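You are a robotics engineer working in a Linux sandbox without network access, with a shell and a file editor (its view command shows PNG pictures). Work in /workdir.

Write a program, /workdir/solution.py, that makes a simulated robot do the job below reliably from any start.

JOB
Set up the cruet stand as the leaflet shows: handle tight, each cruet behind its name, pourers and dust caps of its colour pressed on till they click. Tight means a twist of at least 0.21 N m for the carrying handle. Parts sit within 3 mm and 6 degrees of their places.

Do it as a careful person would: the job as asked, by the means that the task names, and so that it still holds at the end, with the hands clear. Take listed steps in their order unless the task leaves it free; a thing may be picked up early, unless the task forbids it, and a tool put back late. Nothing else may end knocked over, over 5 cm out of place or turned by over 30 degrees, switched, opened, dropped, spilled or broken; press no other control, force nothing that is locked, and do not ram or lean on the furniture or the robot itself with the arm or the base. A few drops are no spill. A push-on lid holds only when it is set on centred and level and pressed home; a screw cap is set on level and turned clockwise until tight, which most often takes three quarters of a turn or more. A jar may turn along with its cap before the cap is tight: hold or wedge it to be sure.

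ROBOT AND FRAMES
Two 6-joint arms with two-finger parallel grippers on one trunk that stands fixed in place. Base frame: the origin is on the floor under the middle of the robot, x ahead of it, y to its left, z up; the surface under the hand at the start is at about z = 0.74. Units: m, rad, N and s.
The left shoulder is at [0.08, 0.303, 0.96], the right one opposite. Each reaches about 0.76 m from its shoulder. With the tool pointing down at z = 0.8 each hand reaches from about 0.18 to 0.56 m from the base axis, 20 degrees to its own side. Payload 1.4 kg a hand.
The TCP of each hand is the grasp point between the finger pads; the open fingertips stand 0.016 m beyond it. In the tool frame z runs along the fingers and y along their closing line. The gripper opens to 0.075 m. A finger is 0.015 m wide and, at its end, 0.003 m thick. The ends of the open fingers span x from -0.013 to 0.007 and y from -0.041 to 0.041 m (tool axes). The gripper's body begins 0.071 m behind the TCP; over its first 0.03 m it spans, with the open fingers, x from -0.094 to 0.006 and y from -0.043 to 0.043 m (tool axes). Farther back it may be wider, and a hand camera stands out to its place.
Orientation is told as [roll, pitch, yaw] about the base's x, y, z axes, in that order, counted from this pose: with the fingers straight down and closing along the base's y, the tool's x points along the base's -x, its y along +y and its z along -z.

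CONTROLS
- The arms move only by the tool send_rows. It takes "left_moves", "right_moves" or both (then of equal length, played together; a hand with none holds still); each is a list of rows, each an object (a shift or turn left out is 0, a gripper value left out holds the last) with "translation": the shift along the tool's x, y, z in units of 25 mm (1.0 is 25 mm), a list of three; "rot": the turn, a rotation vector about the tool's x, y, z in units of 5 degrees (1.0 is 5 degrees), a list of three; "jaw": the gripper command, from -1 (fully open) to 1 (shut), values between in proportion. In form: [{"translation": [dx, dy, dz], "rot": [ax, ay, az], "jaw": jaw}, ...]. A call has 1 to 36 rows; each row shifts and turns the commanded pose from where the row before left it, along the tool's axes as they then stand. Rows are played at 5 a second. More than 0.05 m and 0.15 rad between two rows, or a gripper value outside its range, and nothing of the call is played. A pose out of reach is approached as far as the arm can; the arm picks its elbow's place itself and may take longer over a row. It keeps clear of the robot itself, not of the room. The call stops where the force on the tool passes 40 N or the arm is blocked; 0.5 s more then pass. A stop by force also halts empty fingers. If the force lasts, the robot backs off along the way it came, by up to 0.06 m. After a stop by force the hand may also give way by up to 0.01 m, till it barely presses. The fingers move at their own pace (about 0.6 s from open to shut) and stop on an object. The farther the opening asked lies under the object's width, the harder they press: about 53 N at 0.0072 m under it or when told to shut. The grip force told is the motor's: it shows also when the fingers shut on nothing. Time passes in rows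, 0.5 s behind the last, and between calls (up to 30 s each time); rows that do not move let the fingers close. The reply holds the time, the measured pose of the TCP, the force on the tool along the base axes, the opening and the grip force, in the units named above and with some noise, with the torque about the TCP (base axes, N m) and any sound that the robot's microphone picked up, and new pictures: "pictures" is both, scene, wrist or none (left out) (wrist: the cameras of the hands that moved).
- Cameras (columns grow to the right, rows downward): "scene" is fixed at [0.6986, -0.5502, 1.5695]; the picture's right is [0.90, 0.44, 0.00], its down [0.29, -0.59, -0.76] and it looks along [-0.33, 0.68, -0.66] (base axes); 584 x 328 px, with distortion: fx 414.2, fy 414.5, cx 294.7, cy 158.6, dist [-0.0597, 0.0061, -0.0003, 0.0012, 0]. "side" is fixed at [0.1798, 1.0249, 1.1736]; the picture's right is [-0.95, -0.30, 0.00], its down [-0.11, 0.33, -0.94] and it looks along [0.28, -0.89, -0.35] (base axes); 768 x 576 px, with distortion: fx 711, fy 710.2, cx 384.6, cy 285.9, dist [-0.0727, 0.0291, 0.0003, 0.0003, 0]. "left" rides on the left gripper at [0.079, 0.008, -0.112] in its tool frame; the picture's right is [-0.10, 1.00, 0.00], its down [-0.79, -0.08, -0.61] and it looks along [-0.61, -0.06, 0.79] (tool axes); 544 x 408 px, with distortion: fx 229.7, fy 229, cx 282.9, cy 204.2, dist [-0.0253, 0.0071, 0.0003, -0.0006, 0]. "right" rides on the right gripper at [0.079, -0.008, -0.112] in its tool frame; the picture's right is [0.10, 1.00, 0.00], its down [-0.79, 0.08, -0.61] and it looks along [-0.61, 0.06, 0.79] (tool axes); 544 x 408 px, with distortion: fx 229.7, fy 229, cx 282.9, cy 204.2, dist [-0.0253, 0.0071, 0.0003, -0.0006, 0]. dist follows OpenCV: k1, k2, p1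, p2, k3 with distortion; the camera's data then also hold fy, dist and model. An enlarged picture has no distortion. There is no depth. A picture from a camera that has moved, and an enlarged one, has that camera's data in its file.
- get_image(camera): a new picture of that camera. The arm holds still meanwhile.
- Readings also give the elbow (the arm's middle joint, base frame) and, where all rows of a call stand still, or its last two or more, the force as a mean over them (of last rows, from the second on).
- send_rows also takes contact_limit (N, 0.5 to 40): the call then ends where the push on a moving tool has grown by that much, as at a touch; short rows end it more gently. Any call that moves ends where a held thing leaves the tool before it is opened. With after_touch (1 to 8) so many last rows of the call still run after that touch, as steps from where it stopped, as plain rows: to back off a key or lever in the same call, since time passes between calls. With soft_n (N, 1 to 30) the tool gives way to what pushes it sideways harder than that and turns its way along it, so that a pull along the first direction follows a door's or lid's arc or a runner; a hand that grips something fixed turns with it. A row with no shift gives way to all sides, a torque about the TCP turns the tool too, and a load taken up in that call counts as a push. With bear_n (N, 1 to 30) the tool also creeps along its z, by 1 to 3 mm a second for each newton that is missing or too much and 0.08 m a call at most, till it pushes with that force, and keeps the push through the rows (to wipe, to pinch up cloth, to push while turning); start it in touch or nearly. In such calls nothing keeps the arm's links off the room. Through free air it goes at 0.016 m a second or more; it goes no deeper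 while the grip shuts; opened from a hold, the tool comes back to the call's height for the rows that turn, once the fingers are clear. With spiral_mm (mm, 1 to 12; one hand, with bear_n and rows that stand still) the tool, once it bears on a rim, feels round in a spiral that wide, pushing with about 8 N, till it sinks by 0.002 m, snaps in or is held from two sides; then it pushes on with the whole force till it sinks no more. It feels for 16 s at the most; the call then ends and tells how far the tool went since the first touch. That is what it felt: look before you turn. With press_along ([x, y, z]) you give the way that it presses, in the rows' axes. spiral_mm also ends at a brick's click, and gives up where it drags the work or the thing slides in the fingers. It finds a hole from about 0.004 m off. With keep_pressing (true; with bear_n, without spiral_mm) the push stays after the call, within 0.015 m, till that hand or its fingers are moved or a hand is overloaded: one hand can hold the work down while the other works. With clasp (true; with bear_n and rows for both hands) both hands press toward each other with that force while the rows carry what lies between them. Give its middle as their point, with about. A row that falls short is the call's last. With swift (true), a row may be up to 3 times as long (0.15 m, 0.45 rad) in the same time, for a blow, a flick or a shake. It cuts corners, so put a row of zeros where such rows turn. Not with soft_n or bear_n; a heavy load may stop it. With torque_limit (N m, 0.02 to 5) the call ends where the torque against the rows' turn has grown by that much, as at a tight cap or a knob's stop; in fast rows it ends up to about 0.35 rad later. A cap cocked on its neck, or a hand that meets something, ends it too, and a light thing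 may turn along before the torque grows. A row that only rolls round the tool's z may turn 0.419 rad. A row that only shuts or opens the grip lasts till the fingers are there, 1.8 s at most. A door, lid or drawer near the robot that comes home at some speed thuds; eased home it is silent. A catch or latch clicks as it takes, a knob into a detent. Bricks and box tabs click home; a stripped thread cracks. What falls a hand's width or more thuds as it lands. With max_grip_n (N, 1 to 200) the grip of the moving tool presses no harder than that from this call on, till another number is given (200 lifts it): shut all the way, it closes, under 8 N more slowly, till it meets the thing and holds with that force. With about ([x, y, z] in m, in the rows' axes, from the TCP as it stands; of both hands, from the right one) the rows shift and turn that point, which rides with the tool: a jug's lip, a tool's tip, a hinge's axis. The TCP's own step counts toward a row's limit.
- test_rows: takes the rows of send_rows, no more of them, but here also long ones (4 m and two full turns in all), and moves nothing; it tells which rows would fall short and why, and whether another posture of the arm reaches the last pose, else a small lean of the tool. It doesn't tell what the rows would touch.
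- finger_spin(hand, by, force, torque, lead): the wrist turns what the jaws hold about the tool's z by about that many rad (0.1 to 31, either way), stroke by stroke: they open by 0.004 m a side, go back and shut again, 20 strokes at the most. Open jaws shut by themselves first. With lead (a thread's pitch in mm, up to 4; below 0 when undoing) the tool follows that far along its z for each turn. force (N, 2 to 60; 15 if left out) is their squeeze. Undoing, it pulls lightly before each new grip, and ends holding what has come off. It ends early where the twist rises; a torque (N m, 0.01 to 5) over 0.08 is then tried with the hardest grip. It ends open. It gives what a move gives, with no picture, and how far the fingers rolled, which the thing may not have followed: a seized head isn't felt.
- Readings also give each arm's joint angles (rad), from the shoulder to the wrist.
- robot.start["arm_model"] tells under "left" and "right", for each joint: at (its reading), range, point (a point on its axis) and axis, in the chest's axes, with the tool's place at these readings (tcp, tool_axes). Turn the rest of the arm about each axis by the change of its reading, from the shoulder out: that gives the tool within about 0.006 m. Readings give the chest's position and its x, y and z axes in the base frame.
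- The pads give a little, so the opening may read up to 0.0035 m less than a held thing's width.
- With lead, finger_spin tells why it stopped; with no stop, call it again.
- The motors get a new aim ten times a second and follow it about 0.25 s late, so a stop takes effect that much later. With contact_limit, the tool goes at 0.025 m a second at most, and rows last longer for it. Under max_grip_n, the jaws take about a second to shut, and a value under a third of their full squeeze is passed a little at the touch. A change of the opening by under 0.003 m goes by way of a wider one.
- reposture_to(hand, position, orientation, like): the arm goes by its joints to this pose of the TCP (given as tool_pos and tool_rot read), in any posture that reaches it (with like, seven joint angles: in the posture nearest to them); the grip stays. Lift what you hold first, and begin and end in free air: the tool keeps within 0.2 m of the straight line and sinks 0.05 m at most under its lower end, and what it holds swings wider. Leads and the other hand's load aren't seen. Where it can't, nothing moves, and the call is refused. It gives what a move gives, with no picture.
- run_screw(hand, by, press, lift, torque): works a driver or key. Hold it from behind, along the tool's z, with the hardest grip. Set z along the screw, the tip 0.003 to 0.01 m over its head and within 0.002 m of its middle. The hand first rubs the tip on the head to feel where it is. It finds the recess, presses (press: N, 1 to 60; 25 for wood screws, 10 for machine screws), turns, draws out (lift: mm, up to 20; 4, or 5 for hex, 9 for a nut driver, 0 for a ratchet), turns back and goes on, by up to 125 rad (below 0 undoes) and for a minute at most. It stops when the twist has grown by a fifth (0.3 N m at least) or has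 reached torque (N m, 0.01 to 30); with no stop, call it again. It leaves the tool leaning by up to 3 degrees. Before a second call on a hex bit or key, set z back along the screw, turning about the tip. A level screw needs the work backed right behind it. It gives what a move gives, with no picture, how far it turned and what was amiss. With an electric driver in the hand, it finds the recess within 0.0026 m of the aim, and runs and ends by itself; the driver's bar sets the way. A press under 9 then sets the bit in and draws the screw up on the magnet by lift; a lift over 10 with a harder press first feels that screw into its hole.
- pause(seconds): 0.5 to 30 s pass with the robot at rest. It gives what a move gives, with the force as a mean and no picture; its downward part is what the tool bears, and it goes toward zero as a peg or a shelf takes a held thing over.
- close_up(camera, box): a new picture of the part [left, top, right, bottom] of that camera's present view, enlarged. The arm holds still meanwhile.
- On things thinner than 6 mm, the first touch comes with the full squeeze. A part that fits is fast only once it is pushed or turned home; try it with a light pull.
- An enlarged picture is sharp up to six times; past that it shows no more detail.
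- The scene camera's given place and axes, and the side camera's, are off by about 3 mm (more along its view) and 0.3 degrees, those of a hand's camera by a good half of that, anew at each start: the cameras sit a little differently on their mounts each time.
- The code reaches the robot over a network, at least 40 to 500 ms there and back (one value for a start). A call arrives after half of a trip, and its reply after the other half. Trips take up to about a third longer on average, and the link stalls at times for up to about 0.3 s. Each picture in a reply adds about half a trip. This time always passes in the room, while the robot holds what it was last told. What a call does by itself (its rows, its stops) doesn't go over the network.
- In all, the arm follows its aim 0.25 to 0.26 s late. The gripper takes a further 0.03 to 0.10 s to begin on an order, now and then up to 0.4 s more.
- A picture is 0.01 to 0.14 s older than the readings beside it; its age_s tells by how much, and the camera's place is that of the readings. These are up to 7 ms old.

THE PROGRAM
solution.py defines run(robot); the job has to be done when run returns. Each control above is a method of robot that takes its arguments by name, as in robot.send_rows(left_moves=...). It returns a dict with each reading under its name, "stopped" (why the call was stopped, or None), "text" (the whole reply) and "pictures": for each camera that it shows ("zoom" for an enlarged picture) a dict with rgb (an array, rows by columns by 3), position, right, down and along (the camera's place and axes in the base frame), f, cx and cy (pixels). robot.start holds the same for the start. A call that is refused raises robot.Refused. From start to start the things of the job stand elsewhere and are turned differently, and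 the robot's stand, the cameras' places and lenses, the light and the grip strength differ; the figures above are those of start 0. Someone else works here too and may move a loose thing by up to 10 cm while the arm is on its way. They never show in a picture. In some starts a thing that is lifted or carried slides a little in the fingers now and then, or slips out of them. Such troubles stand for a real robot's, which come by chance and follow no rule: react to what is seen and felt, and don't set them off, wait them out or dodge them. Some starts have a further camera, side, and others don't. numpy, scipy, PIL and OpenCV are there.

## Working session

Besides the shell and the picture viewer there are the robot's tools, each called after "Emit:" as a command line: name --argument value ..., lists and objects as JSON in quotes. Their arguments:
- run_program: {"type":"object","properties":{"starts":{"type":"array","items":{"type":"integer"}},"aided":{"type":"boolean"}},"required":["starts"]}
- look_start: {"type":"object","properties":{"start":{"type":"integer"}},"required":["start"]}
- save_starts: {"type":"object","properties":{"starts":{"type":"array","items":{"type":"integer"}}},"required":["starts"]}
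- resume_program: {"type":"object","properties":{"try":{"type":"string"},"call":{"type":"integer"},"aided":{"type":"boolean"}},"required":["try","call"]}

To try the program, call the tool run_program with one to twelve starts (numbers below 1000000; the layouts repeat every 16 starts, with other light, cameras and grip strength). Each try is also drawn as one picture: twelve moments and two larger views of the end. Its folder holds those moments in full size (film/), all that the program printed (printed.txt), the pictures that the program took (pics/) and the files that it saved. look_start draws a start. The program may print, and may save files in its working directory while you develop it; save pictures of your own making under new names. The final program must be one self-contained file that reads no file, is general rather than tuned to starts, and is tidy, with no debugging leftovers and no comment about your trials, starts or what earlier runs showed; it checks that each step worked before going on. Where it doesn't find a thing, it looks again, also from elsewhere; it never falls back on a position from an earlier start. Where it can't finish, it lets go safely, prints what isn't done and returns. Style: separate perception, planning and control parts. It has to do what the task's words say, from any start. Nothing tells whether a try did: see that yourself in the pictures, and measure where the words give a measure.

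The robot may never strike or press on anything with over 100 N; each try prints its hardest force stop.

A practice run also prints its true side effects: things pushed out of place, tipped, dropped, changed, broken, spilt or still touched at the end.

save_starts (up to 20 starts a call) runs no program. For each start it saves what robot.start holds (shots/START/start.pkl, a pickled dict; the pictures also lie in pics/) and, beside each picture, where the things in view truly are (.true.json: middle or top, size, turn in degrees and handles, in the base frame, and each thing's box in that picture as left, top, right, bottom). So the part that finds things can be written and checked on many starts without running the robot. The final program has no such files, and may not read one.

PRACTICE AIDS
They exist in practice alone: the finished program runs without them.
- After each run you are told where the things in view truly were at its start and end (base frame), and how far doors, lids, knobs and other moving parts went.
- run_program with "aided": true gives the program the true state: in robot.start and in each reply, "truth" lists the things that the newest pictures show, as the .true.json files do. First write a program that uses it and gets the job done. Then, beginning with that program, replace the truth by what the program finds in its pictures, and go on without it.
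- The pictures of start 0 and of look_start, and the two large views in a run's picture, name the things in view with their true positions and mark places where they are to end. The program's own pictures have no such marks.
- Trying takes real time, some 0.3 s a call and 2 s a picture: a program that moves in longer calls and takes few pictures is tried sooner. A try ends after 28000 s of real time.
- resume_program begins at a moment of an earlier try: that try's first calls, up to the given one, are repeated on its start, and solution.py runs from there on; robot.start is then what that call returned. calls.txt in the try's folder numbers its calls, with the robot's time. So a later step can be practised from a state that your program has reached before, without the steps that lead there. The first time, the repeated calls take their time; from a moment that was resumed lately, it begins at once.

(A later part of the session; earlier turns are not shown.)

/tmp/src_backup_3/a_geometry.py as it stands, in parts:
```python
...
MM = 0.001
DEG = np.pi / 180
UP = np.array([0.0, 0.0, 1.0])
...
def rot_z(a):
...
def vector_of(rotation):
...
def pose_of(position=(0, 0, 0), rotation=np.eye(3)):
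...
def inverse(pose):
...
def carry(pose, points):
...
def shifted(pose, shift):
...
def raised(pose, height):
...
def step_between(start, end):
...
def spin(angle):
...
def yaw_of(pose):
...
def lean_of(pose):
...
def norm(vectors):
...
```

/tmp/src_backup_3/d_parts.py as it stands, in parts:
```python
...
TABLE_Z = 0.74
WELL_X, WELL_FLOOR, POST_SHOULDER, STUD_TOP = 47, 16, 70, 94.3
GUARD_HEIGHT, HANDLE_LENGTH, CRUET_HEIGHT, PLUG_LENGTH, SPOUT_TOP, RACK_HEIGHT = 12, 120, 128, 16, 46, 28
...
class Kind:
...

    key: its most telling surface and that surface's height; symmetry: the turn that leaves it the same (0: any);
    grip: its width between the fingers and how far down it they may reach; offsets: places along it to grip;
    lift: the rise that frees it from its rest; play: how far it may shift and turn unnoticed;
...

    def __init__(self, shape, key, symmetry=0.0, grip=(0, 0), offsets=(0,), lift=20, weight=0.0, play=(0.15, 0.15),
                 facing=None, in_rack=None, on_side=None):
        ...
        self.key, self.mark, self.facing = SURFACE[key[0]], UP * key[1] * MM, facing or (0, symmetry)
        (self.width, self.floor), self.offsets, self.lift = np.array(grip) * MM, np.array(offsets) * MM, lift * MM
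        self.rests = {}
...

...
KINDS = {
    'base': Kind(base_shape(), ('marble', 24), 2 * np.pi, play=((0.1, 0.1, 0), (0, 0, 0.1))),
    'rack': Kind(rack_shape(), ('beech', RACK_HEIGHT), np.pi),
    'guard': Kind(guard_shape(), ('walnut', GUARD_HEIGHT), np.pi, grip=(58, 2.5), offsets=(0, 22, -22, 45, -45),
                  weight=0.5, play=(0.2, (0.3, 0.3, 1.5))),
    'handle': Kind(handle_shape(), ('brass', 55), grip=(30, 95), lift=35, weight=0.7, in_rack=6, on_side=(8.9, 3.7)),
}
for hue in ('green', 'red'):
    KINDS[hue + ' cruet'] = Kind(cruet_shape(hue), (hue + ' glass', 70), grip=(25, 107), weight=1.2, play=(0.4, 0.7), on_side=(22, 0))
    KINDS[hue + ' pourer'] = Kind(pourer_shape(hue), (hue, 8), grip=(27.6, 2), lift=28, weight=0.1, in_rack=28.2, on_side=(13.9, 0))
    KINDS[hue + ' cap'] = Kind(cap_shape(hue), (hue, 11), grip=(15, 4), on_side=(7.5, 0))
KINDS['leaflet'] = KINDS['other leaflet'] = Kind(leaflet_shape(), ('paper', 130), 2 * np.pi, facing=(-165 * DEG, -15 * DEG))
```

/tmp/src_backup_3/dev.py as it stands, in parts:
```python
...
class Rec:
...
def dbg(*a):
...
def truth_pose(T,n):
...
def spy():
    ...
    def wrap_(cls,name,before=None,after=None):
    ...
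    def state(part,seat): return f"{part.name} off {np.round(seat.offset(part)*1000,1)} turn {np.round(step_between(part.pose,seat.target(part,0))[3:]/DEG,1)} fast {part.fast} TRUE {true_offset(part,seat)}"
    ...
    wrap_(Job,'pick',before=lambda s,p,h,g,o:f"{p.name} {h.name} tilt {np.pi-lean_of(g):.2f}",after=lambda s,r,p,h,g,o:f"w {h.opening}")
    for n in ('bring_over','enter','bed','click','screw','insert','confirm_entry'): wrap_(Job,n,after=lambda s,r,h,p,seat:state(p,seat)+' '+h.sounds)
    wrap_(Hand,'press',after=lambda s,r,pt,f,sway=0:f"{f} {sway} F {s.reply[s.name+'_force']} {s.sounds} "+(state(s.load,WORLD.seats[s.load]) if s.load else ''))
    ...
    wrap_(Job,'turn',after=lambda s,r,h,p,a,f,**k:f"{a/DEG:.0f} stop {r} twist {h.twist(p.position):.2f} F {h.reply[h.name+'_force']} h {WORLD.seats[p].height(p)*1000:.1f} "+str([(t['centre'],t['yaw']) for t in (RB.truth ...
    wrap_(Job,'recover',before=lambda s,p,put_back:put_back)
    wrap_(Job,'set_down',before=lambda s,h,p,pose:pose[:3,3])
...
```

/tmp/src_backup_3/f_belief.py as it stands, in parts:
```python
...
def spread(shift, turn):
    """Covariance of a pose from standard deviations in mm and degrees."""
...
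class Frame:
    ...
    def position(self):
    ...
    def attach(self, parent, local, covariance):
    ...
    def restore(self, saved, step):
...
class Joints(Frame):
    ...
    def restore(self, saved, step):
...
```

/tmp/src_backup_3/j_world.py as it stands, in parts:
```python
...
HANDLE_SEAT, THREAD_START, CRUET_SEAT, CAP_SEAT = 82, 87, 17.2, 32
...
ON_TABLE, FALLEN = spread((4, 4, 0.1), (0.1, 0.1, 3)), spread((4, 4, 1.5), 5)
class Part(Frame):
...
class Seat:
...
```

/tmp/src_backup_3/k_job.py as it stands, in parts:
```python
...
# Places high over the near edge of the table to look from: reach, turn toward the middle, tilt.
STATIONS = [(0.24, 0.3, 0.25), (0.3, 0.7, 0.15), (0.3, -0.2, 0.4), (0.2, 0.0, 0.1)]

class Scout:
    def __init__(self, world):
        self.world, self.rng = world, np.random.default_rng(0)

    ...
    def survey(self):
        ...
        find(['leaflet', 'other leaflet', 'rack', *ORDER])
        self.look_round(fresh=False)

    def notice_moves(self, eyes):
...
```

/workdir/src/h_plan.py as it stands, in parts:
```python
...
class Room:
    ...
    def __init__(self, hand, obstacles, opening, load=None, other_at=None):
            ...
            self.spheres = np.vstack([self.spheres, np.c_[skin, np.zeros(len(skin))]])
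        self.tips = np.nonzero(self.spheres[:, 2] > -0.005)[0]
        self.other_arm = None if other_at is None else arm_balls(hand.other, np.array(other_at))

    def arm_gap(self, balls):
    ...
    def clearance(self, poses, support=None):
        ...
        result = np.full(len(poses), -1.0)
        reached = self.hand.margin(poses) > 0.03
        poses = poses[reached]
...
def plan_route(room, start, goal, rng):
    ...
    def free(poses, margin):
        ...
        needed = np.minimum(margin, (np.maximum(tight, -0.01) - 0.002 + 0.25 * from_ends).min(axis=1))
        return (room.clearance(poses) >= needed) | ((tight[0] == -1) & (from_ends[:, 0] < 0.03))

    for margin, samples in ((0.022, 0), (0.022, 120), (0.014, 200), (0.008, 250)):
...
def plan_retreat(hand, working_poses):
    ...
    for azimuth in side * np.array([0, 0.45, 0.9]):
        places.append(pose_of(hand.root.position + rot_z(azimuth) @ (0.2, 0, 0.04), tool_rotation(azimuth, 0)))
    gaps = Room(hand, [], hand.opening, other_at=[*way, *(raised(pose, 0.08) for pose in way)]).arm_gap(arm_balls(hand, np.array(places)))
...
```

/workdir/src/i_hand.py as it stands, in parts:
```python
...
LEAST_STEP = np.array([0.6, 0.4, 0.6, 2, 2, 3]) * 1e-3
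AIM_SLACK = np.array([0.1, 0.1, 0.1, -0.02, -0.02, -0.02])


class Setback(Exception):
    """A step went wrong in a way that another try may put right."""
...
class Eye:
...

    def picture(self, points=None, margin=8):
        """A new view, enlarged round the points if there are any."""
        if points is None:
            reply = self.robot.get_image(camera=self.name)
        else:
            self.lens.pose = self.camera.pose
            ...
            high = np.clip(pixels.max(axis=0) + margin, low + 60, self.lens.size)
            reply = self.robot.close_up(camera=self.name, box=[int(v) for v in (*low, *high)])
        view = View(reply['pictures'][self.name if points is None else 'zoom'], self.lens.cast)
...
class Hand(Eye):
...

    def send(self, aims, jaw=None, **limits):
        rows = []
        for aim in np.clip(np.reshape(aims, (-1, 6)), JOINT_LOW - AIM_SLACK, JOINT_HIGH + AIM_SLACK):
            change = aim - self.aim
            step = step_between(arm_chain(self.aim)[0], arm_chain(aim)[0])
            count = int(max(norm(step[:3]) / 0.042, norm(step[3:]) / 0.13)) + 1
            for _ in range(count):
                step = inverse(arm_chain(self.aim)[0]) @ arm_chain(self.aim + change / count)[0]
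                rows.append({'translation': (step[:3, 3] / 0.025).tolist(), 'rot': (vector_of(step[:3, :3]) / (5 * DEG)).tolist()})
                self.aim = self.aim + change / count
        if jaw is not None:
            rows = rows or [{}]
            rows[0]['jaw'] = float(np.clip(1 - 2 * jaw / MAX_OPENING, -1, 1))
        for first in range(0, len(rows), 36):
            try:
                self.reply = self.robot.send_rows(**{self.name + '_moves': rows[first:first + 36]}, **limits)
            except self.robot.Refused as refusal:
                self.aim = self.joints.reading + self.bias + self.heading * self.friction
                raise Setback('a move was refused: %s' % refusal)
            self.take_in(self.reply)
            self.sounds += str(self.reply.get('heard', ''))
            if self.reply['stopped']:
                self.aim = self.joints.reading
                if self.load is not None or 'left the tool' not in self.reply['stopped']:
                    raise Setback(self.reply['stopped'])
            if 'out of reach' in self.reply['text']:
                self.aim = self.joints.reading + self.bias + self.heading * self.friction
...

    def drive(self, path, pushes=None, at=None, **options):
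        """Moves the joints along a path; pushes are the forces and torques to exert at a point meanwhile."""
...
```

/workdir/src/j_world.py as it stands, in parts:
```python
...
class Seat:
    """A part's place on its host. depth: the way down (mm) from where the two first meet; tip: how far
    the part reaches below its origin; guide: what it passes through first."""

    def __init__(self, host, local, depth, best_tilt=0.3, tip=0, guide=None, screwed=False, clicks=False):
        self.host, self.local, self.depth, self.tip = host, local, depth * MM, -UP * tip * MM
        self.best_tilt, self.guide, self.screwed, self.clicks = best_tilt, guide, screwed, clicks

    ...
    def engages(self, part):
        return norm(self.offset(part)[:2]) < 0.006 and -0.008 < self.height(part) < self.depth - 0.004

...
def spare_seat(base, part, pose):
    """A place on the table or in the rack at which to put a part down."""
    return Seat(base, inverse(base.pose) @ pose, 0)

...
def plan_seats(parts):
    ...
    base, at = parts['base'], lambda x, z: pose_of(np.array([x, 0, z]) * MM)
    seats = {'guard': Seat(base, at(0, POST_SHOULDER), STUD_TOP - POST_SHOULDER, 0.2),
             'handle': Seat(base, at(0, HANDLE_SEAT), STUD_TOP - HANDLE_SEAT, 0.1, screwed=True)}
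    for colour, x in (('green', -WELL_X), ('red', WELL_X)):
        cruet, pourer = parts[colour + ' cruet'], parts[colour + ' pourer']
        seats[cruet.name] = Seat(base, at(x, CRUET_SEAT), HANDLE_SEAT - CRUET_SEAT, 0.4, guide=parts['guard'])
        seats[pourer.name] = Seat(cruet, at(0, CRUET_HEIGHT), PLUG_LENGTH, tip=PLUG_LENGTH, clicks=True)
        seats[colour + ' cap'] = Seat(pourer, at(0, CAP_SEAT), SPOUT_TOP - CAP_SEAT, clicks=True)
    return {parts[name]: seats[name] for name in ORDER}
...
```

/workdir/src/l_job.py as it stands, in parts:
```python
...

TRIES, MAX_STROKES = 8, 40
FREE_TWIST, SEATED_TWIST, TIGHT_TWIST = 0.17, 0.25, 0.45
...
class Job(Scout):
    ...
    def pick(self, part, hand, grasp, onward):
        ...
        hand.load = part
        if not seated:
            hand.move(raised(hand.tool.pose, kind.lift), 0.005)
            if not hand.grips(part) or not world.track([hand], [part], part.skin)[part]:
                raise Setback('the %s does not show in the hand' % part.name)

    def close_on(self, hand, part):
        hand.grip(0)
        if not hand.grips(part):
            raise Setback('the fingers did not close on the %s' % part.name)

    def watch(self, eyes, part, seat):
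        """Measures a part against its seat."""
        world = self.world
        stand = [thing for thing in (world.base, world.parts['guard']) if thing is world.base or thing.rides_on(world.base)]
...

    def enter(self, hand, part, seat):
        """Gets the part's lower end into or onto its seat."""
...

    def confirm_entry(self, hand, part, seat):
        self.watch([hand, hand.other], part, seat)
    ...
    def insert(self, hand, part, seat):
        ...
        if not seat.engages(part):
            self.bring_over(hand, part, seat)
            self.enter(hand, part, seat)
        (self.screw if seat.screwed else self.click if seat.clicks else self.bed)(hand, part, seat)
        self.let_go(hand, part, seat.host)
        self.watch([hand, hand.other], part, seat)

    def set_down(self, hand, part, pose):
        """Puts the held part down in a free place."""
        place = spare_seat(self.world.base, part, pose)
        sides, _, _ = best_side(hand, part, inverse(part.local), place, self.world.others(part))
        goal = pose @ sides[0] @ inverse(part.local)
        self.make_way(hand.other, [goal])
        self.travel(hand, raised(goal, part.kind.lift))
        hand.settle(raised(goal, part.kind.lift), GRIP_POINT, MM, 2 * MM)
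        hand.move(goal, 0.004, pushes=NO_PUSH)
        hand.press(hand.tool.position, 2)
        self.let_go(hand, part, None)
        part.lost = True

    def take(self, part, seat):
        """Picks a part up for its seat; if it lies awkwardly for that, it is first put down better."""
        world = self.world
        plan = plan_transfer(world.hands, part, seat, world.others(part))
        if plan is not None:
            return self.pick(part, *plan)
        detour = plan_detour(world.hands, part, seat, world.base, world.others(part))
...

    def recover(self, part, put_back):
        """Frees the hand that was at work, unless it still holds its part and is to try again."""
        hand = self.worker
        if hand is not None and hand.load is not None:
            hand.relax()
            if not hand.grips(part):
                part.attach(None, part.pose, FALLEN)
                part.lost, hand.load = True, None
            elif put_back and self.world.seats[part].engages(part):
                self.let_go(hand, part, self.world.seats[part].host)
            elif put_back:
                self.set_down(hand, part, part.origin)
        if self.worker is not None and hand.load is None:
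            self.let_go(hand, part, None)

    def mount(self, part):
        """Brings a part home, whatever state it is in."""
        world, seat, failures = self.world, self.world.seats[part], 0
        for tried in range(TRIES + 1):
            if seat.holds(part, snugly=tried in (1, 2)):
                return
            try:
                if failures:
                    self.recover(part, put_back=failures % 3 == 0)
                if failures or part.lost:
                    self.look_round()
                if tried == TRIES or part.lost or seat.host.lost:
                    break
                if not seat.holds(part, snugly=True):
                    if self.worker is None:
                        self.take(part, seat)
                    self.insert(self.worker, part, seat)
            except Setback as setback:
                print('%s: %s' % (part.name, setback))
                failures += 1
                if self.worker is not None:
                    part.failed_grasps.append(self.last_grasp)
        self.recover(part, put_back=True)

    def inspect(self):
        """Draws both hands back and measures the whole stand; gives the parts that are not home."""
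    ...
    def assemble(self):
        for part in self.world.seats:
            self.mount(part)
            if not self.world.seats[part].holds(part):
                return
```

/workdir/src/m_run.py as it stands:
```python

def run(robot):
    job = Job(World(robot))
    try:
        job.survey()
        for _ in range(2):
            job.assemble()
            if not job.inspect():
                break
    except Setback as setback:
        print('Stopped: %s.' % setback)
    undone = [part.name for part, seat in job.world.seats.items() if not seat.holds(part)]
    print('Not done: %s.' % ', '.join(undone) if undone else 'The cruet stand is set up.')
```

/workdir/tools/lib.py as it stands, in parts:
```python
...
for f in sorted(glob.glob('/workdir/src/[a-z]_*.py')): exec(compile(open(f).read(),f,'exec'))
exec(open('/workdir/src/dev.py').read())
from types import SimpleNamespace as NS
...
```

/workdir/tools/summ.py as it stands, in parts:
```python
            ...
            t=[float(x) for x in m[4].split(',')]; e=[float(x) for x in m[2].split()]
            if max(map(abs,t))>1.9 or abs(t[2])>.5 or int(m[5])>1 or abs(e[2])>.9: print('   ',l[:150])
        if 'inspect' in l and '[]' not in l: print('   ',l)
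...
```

```bash
cd /workdir/tools && python - <<'E'
from ed import *
sub('src/i_hand.py',[
("""                if self.load is not None or 'left the tool' not in self.reply['stopped']:
                    raise Setback(self.reply['stopped'])
""","""                if self.load is None and 'left the tool' in self.reply['stopped']:
                    return
                raise Setback(self.reply['stopped'])
""")])
sub('src/d_parts.py',[
("grip: its width between the fingers and how far down it they may reach;","grip: its width between the fingers, how far down it they may reach and how far it may slide in them;\n   "),
("grip=(0, 0), offsets","grip=(0, 0, 0), offsets"),
("(self.width, self.floor), self.offsets, self.lift = np.array(grip) * MM, np.array(offsets) * MM, lift * MM",
 "self.width, self.floor, self.slack = np.array(grip) * MM\n        self.offsets, self.lift = np.array(offsets) * MM, lift * MM"),
("grip=(58, 2.5)","grip=(58, 2.5, 5)"),("grip=(30, 95)","grip=(30, 95, 9)"),("grip=(25, 107)","grip=(25, 107, 8)"),
("grip=(27.6, 2)","grip=(27.6, 2, 5)"),("grip=(15, 4)","grip=(15, 4, 7)"),
])
sub('src/j_world.py',[
('''    """A part's place on its host. depth: the way down (mm) from where the two first meet; tip: how far
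    the part reaches below its origin; guide: what it passes through first."""

    def __init__(self, host, local, depth, best_tilt=0.3, tip=0, guide=None, screwed=False, clicks=False):
        self.host, self.local, self.depth, self.tip = host, local, depth * MM, -UP * tip * MM
''','''    """A part's place on its host. levels: the heights (mm) at which the way down narrows, from the first on;
    tip: how far the part reaches below its origin; guide: what it passes through first."""

    def __init__(self, host, local, levels, best_tilt=0.3, tip=0, guide=None, screwed=False, clicks=False):
        self.host, self.local, self.tip = host, local, -UP * tip * MM
        self.levels, self.depth = np.array(levels) * MM, levels[0] * MM
'''),
("        return norm(self.offset(part)[:2]) < 0.006 and -0.008 < self.height(part) < self.depth - 0.004",
 "        sunk = self.depth - self.height(part)\n        return 0.004 < sunk < self.depth + 0.008 and norm(self.offset(part)[:2]) < max(0.006, 0.25 * sunk)"),
("inverse(base.pose) @ pose, 0)","inverse(base.pose) @ pose, [0])"),
("at(0, POST_SHOULDER), STUD_TOP - POST_SHOULDER, 0.2)","at(0, POST_SHOULDER), [STUD_TOP - POST_SHOULDER], 0.2)"),
("at(0, HANDLE_SEAT), STUD_TOP - HANDLE_SEAT, 0.1","at(0, HANDLE_SEAT), [STUD_TOP - HANDLE_SEAT], 0.1"),
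("at(x, CRUET_SEAT), HANDLE_SEAT - CRUET_SEAT, 0.4, guide=parts['guard'])","at(x, CRUET_SEAT), [HANDLE_SEAT - CRUET_SEAT, BASE_HEIGHT - CRUET_SEAT], 0.4, guide=parts['guard'])"),
("at(0, CRUET_HEIGHT), PLUG_LENGTH,","at(0, CRUET_HEIGHT), [PLUG_LENGTH],"),
("at(0, CAP_SEAT), SPOUT_TOP - CAP_SEAT,","at(0, CAP_SEAT), [SPOUT_TOP - CAP_SEAT],"),
])
sub('src/d_parts.py',[("WELL_X, WELL_FLOOR, POST_SHOULDER, STUD_TOP = 47, 16, 70, 94.3","BASE_HEIGHT, WELL_X, WELL_FLOOR, POST_SHOULDER, STUD_TOP = 24, 47, 16, 70, 94.3")])
sub('src/h_plan.py',[
("""        return (room.clearance(poses) >= needed) | ((tight[0] == -1) & (from_ends[:, 0] < 0.03))
""","""        clearance = room.clearance(poses)
        pulling_out = (tight[0] < 0) & (margin < 0.01) & (clearance > -1) & (norm(poses[:, :2, 3] - start[:2, 3]) < MM)
        return (clearance >= needed) | pulling_out | (tight[0] == -1) & (from_ends[:, 0] < 0.03)
""")])
sub('src/l_job.py',[
("TRIES, MAX_STROKES = 8, 40","TRIES, MAX_STROKES = 12, 40"),
("""        if not seated:
            hand.move(raised(hand.tool.pose, kind.lift), 0.005)
            if not hand.grips(part) or not world.track([hand], [part], part.skin)[part]:
                raise Setback('the %s does not show in the hand' % part.name)
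""",'''        if not seated:
            self.lift(hand, part)

    def lift(self, hand, part):
        """Raises the part off its rest and sees that it has come along."""
        taken = part.local
        hand.move(raised(hand.tool.pose, part.kind.lift), 0.005)
        if not hand.grips(part) or not self.world.track([hand], [part], part.skin)[part]:
            raise Slip('the %s does not show in the hand' % part.name)
        slide = part.local @ inverse(taken)
        if norm(carry(slide, GRIP_POINT) - GRIP_POINT) > part.kind.slack:
            raise Slip('the %s has slid in the fingers' % part.name)
'''),
])
between('src/l_job.py',"    def enter(","    def confirm_entry",'''    def enter(self, hand, part, seat, level):
        """Gets the part's lower end past a level at which the way to its seat narrows."""
        plunge = min(0.006, 0.6 * level)
        passed = lambda: seat.height(part) < level - 0.65 * plunge
        if seat.height(part) > level + 0.03:
            hand.move(self.tool_for(part, seat, level + 0.009), 0.004, pushes=NO_PUSH)
        for _ in range(4):
            hand.settle(self.tool_for(part, seat, level + 0.007), carry(part.local, seat.tip), 1.5 * MM, 2.5 * MM, tries=2)
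            self.watch([hand, hand.other], part, seat)
            tip = carry(part.local, seat.tip)
            hand.settle(self.tool_for(part, seat, level + 0.003), tip, 0.7 * MM, 1.5 * MM, 1.3 * DEG)
            hand.nudge(self.tool_for(part, seat, level - plunge), tip, wrist=False, rows=3, pushes=NO_PUSH)
            for sway in (0, 1.5, 2.5):
                if not passed():
                    hand.press(carry(hand.tool.pose, tip), 3, sway)
            if passed() and seat.engages(part):
                return
            hand.move(raised(hand.tool.pose, level + 0.007 - seat.height(part)), 0.005)
        raise Setback('the %s does not go in' % part.name)

''')
sub('src/l_job.py',[("""            self.bring_over(hand, part, seat)
            self.enter(hand, part, seat)
""","""            self.bring_over(hand, part, seat)
        for level in seat.levels:
            if seat.height(part) > level - 0.003 or not seat.engages(part):
                self.enter(hand, part, seat, level)
""")])
between('src/l_job.py',"    def set_down(","    def take(",'''    def set_down(self, hand, part, pose):
        """Puts the held part down in a free place."""
        if norm((part.position - pose[:3, 3])[:2]) > 0.015:
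            place = spare_seat(self.world.base, part, pose)
            sides, _, _ = best_side(hand, part, inverse(part.local), place, self.world.others(part))
            goal = pose @ sides[0] @ inverse(part.local)
            self.make_way(hand.other, [goal])
            self.travel(hand, raised(goal, part.kind.lift))
            self.world.track([hand], [part], part.skin)
        pose = pose @ spin(yaw_of(inverse(pose) @ part.pose))
        goal, rise = pose @ inverse(part.local), part.position[2] - pose[2, 3]
        if rise > 0.006:
            hand.settle(raised(goal, rise), part.local[:3, 3], MM, 3 * MM, 2 * DEG, tries=4)
            hand.move(goal, 0.004, pushes=NO_PUSH)
        hand.press(hand.tool.position, 1.5)
        self.let_go(hand, part, None)
        part.lost = True

''')
between('src/l_job.py',"    def recover(","    def inspect(",'''    def recover(self, part, put_back):
        """Frees the hand that was at work, unless it still holds its part and is to try again."""
        hand, seat = self.worker, self.world.seats[part]
        if hand is not None and hand.load is not None and not hand.grips(part):
            part.attach(None, part.pose, FALLEN)
            part.lost, hand.load = True, None
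        if hand is not None and hand.load is None:
            self.let_go(hand, part, None)
        elif hand is not None and seat.engages(part) and (put_back or seat.guide is not None):
            self.let_go(hand, part, seat.host)
            part.lost = True
        elif hand is not None and put_back:
            self.set_down(hand, part, part.origin)
        elif hand is not None:
            hand.relax()

    def mount(self, part):
        """Brings a part home, whatever state it is in."""
        seat, failures, put_back = self.world.seats[part], 0, False
        for tried in range(TRIES + 1):
            if self.worker is None and seat.holds(part, snugly=tried in (1, 2)):
                return
            try:
                self.recover(part, put_back or tried == TRIES)
                if failures or part.lost:
                    self.look_round()
                if tried == TRIES or part.lost or seat.host.lost:
                    return
                if not seat.holds(part, snugly=True):
                    if self.worker is None:
                        self.take(part, seat)
                    self.insert(self.worker, part, seat)
            except Setback as setback:
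                print('%s: %s' % (part.name, setback))
                failures += 1
                put_back = isinstance(setback, Slip) or failures % 3 == 0
                if self.worker is not None and not isinstance(setback, Slip):
                    part.failed_grasps.append(self.last_grasp)

    def withdraw(self, part):
        """Puts down whatever is still held and frees the hand."""
        for _ in range(3):
            try:
                self.recover(part, put_back=True)
            except Setback as setback:
                print('%s: %s' % (part.name, setback))

''')
sub('src/l_job.py',[("""            self.mount(part)
            if not self.world.seats[part].holds(part):""","""            self.mount(part)
            self.withdraw(part)
            if not self.world.seats[part].holds(part):""")])
sub('src/dev.py',[
("after=lambda s,r,h,p,seat:state(p,seat)+' '+h.sounds)","after=lambda s,r,h,p,seat,*a:state(p,seat)+' '+h.sounds)"),
("wrap_(Job,'recover',before=lambda s,p,put_back:put_back)","rec0=Job.recover\n    def rec(s,p,put_back):\n        if s.worker is not None: dbg('recover',put_back)\n        return rec0(s,p,put_back)\n    Job.recover=rec"),
])
sub('tools/summ.py',[("if max(map(abs,t))>1.9 or abs(t[2])>.5 or","if max(map(abs,t))>1.9 or abs(t[2]+1.2*('cruet' in m[1]))>.5 or")])
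E
cat > planoff.py <<'E'
from lib import *
rng=np.random.default_rng(int(sys.argv[1]))
for s in map(int,sys.argv[2:]) if len(sys.argv)>2 else range(16):
    st=load(s); T=truth(s); W=World(NS(start=st)); t0=time.time(); J=Job(W)
    for h in W.hands:
        sg=rng.choice([-1,1]); e=np.zeros(12); e[3]=sg*4.5*DEG; e[4:6]=rng.normal(0,2.5*DEG,2); h.joints.restore(e,0); h.root.local=shifted(h.root.local,[sg*.018,0,0])
    for n in KINDS:
        p=truth_pose(T,n)
        if p is not None and n!='other leaflet': W.parts[n].put(None,p,spread(1,1))
    out=[]
    def go(h,P):
        r=plan_route(J.room(h),h.tool.pose,P,J.rng); h.joints.read(h.angles_for(P)); return None if r is None else len(r)
    for part,seat in W.seats.items():
        n=part.name; oth=W.others(part); r=plan_transfer(W.hands,part,seat,oth)
        if r is None: out.append(n+' NONE')
        else:
            h,g,at=r; P=part.pose@g; pc=pick_costs(h,part,g,oth)[1]; sides,a,c=best_side(h,part,g,seat,oth)
            r0=go(h.other,plan_retreat(h.other,[P,*at]))
            h.opening=approach_opening(part.kind); r1=go(h,backed_off(P,HOVER)); h.joints.read(h.angles_for(raised(P,part.kind.lift))); h.opening=part.kind.width; h.load=part; part.attach(h.tool,inverse(g),spread(1,1)); r2=go(h,raised(at[0],seat.depth+LEAD_IN))
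            lo=plan_lookout(h.other,seat,W.others(),at)
            if lo is not None: go(h.other,lo)
            h.load=None; h.joints.read(h.angles_for(backed_off(at[0],HOVER)))
            out.append(f"{h.name[0]}{np.pi-lean_of(g):.2f}/{pc.min():.1f}/{c:.1f}"+('' if None not in (r0,r1,r2) else f' ROUTE{r0,r1,r2}')+(' NOLOOK' if lo is None else ''))
        part.attach(seat.host,seat.local,spread(1,1))
    print(s,' '.join(out),round(time.time()-t0),flush=True)
E
(timeout 550 python planoff.py 0 0 1 2 3 4 5 6 7 > /tmp/p0.txt 2>&1 &) ; timeout 550 python planoff.py 1 8 9 10 11 12 13 14 15; sleep 10; cat /tmp/p0.txt
```

```text
8 l0.15/0.1/0.0 r0.45/0.0/0.7 l0.60/0.0/0.0 l0.15/0.4/0.5 l0.30/0.0/0.2 r0.30/0.0/0.2 r0.30/0.0/0.2 l0.30/0.0/0.2 9
9 l0.15/0.0/0.0 r0.60/0.0/1.0 r0.90/0.0/0.0 l0.60/0.0/0.0 r0.60/0.0/0.3 l0.45/0.0/0.3 l0.30/0.0/0.2 l0.30/0.0/0.2 6
10 l0.15/0.0/0.0 r0.60/0.0/1.0 r0.90/0.0/0.0 l0.60/0.0/0.0 r0.60/0.0/0.3 l0.45/0.0/0.3 l0.45/0.0/0.2 l0.60/0.0/0.2 5
11 l0.30/0.0/0.0 r0.75/0.0/0.8 r0.90/0.0/0.0 l0.60/0.0/0.0 r0.45/0.0/0.3 l0.60/0.0/0.3 r0.45/0.0/0.2 l0.30/0.0/0.2 6
12 l0.45/0.0/0.0 l0.90/0.0/0.7 l0.60/0.0/0.0 l1.05/0.0/0.1 l0.75/0.0/0.3 r0.75/0.0/0.3 l0.45/0.0/0.2 l0.60/0.0/0.2 5
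13 l0.15/0.1/0.0 l0.90/0.0/0.6 l0.60/0.0/0.0 l0.90/0.0/0.0 l0.60/0.0/0.3 r0.60/0.0/0.3 l0.30/0.0/0.2 l0.45/0.0/0.2 5
14 l0.75/0.0/0.0 l0.90/0.0/0.8 l1.05/0.0/0.1 l1.05/0.1/0.0 r0.60/0.0/0.3 l0.75/0.0/0.3 r0.60/0.0/0.2 l0.60/0.0/0.2 5
15 l0.30/0.0/0.0 r0.90/0.0/1.0 r1.20/0.0/0.1 l0.60/0.0/0.0 r1.05/0.0/0.5 r0.60/0.0/0.3 r0.90/0.2/0.2 r0.60/0.0/0.2 5
0 l0.30/0.0/0.0 l0.45/0.0/0.7 l0.90/0.0/0.1 l0.60/0.0/0.0 l0.75/0.0/0.3 l0.45/0.0/0.3 l0.30/0.0/0.2 l0.30/0.0/0.2 4
1 l0.15/0.0/0.0 ROUTE(None, 1, 3) r0.75/0.0/1.2 l0.60/0.0/0.0 l0.75/0.0/0.1 r0.45/0.0/0.3 l0.90/0.0/0.3 l0.45/0.0/0.2 l0.60/0.0/0.2 5
2 l0.00/1.2/0.8 r0.60/0.0/0.7 l0.60/0.0/0.0 r0.75/0.1/0.0 l0.60/0.0/0.3 r0.30/0.0/0.2 l0.30/0.0/0.2 r0.30/0.0/0.2 6
3 l0.30/0.0/0.0 r0.75/0.0/0.9 l0.90/0.0/0.1 l0.60/0.0/0.0 r0.45/0.0/0.3 l0.90/0.0/0.3 l0.45/0.1/0.2 l0.60/0.0/0.2 8
4 r0.00/0.0/0.0 r0.45/0.0/0.7 r0.90/0.0/0.0 l0.45/0.0/0.3 r0.30/0.0/0.6 r0.30/0.0/0.3 NOLOOK l0.30/0.0/0.2 r0.30/0.0/0.2 NOLOOK 9
5 l0.30/0.0/0.0 r0.45/0.0/0.7 l1.05/0.0/0.3 l0.60/0.0/0.0 r0.30/0.0/0.2 r0.30/0.0/0.8 r0.30/0.0/0.2 r0.45/0.0/0.2 10
6 l0.15/0.0/0.0 l0.75/0.0/0.6 l0.60/0.0/0.0 l0.90/0.0/0.1 l0.45/0.0/0.3 r0.45/0.0/0.3 l0.30/0.0/0.2 l0.30/0.0/0.2 6
7 l0.15/0.0/0.0 r0.75/0.0/0.9 l0.60/0.0/0.0 l1.20/0.0/1.9 r0.60/0.0/0.3 r0.90/0.0/0.5 l0.30/0.0/0.2 l0.45/0.0/0.2 6
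```

```bash
cd /workdir/tools && python - <<'E'
from lib import *
st=load(1); W=World(NS(start=st))
for h in W.hands:
    print(h.name,h.tool.position,h.joints.reading,h.posture(h.tool.pose),h.margin(h.tool.pose))
    for sg in (-1,1):
        e=np.zeros(12); e[3]=sg*4.5*DEG; h.joints.restore(e,0); h.root.local=shifted(h.root_as_read,[sg*.018,0,0])
        print('  ',sg,h.margin(h.tool.pose),[round(float(h.margin(pose_of(h.root.position + rot_z(a) @ (r, 0, 0.06), tool_rotation(a, t)))),2) for r,a,t in STATIONS],h.margin(pose_of(h.root.position + (0.2, 0, 0.04), tool_rotation(0, 0))))
E
```

```text
left [0.27 0.45 0.97] [ 0.51  0.09  1.78  1.27  0.01 -0.51] [ 0.51  0.09  1.78  1.27  0.01 -0.51] 0.26500506878617336
   -1 0.2650050687861738 [0.2, 0.11, 0.39, 0.05] 0.05641413119728078
   1 0.17875290411251954 [0.29, 0.17, 0.47, 0.14] 0.14000024141298661
right [ 0.25 -0.48  1.01] [-0.65  0.09  1.6   1.45 -0.01  0.65] [-0.65  0.09  1.6   1.45 -0.01  0.65] 0.08514145057847644
   -1 0.08514145057847666 [0.2, 0.11, 0.39, 0.05] 0.05641413119728078
   1 -0.00052982958512926 [0.29, 0.17, 0.47, 0.14] 0.14000024141298661
```

```bash
cd /workdir/tools && python - <<'E'
from ed import *
sub('src/h_plan.py',[
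("        self.tips = np.nonzero(self.spheres[:, 2] > -0.005)[0]\n","        self.tips = np.nonzero(self.spheres[:, 2] > -0.005)[0]\n        self.least_margin = np.clip(hand.margin(hand.tool.pose) - 0.02, -0.05, 0.03)\n"),
("self.hand.margin(poses) > 0.03","self.hand.margin(poses) > self.least_margin"),
("(0.2, 0, 0.04), tool_rotation(azimuth, 0))","(0.21, 0, 0.04), tool_rotation(azimuth, 0.1))"),
])
sub('src/k_job.py',[("(0.2, 0.0, 0.1)]","(0.2, 0.0, 0.2)]"),
("self.world, self.rng = world, np.random.default_rng(0)","self.world, self.rng, self.surveyed = world, np.random.default_rng(0), False"),
("        self.look_round(fresh=False)\n","        self.surveyed = True\n        self.look_round(fresh=False)\n")])
sub('src/i_hand.py',[
("""        if points is None:
            reply = self.robot.get_image(camera=self.name)
""","""        if points is None:
            reply = self.call('get_image', camera=self.name)
"""),
("self.robot.close_up(camera=self.name,","self.call('close_up', camera=self.name,"),
("    def picture(self, points=None",'''    def call(self, control, **arguments):
        try:
            return getattr(self.robot, control)(**arguments)
        except self.robot.Refused as refusal:
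            raise Setback('%s was refused: %s' % (control, refusal))

    def picture(self, points=None'''),
])
between('src/i_hand.py',"    def send(","    def drive(",'''    def send(self, aims, jaw=None, **limits):
        """Plays the rows that take the joints' aim through these values."""
        waypoints = [self.aim]
        for aim in np.clip(np.reshape(aims, (-1, 6)), JOINT_LOW - AIM_SLACK, JOINT_HIGH + AIM_SLACK):
            step = step_between(arm_chain(waypoints[-1])[0], arm_chain(aim)[0])
            count = int(max(norm(step[:3]) / 0.042, norm(step[3:]) / 0.13)) + 1
            waypoints += list(np.linspace(waypoints[-1], aim, count + 1)[1:])
        waypoints += [self.aim] * (len(waypoints) == 1)
        rows = [row_between(arm_chain(start)[0], arm_chain(end)[0]) for start, end in zip(waypoints, waypoints[1:])]
        if jaw is not None:
            rows[0]['jaw'] = float(np.clip(1 - 2 * jaw / MAX_OPENING, -1, 1))
        for first in range(0, len(rows), MAX_ROWS):
            self.reply = self.call('send_rows', **{self.name + '_moves': rows[first:first + MAX_ROWS]}, **limits)
            self.aim = waypoints[min(first + MAX_ROWS, len(rows))]
            self.take_in(self.reply)
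            self.sounds += str(self.reply.get('heard', ''))
            if self.reply['stopped']:
                self.aim = self.joints.reading
                if self.load is None and 'left the tool' in self.reply['stopped']:
                    return
                raise Setback(self.reply['stopped'])
            if 'out of reach' in self.reply['text']:
                self.aim = self.joints.reading + self.bias + self.heading * self.friction
                raise Setback('the %s arm fell short' % self.name)

''')
sub('src/i_hand.py',[("class Setback(Exception):",'''def row_between(start, end):
    step = inverse(start) @ end
    return {'translation': (step[:3, 3] / 0.025).tolist(), 'rot': (vector_of(step[:3, :3]) / (5 * DEG)).tolist()}


class Setback(Exception):'''),("AIM_SLACK = np.array([0.1, 0.1, 0.1, -0.02, -0.02, -0.02])\n","AIM_SLACK = np.array([0.1, 0.1, 0.1, -0.02, -0.02, -0.02])\nMAX_ROWS = 36\n")])
between('src/m_run.py',"def run(",None,'''def run(robot):
    job = Job(World(robot))
    for _ in range(ROUNDS):
        try:
            if not job.surveyed:
                job.survey()
            job.assemble()
            if not job.inspect():
                break
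        except Setback as setback:
            print('Setback: %s.' % setback)
    undone = [part.name for part, seat in job.world.seats.items() if not seat.holds(part)]
    print('Not done: %s.' % ', '.join(undone) if undone else 'The cruet stand is set up.')
''')
sub('src/l_job.py',[("TRIES, MAX_STROKES = 12, 40","ROUNDS, TRIES, MAX_STROKES = 3, 12, 40")])
E
cd .. && ./build.sh full && grep -n "Refused" /workdir/src/*.py; grep -rh "refus\|fell short" runs/01[013]_start*/dbg.txt | cut -c1-200 | head
```

```text
/workdir/src/dev.py:7:    def __init__(s,robot): s.r=robot; s.log=[('start',{},robot.start)]; s.last=robot.start; s.Refused=robot.Refused; s.start=robot.start; s.truth={}; s.note(robot.start)
/workdir/src/exp7.py:18:        except rb.Refused as e: r={'text':'REFUSED '+str(e)}
/workdir/src/i_hand.py:38:        except self.robot.Refused as refusal:
```

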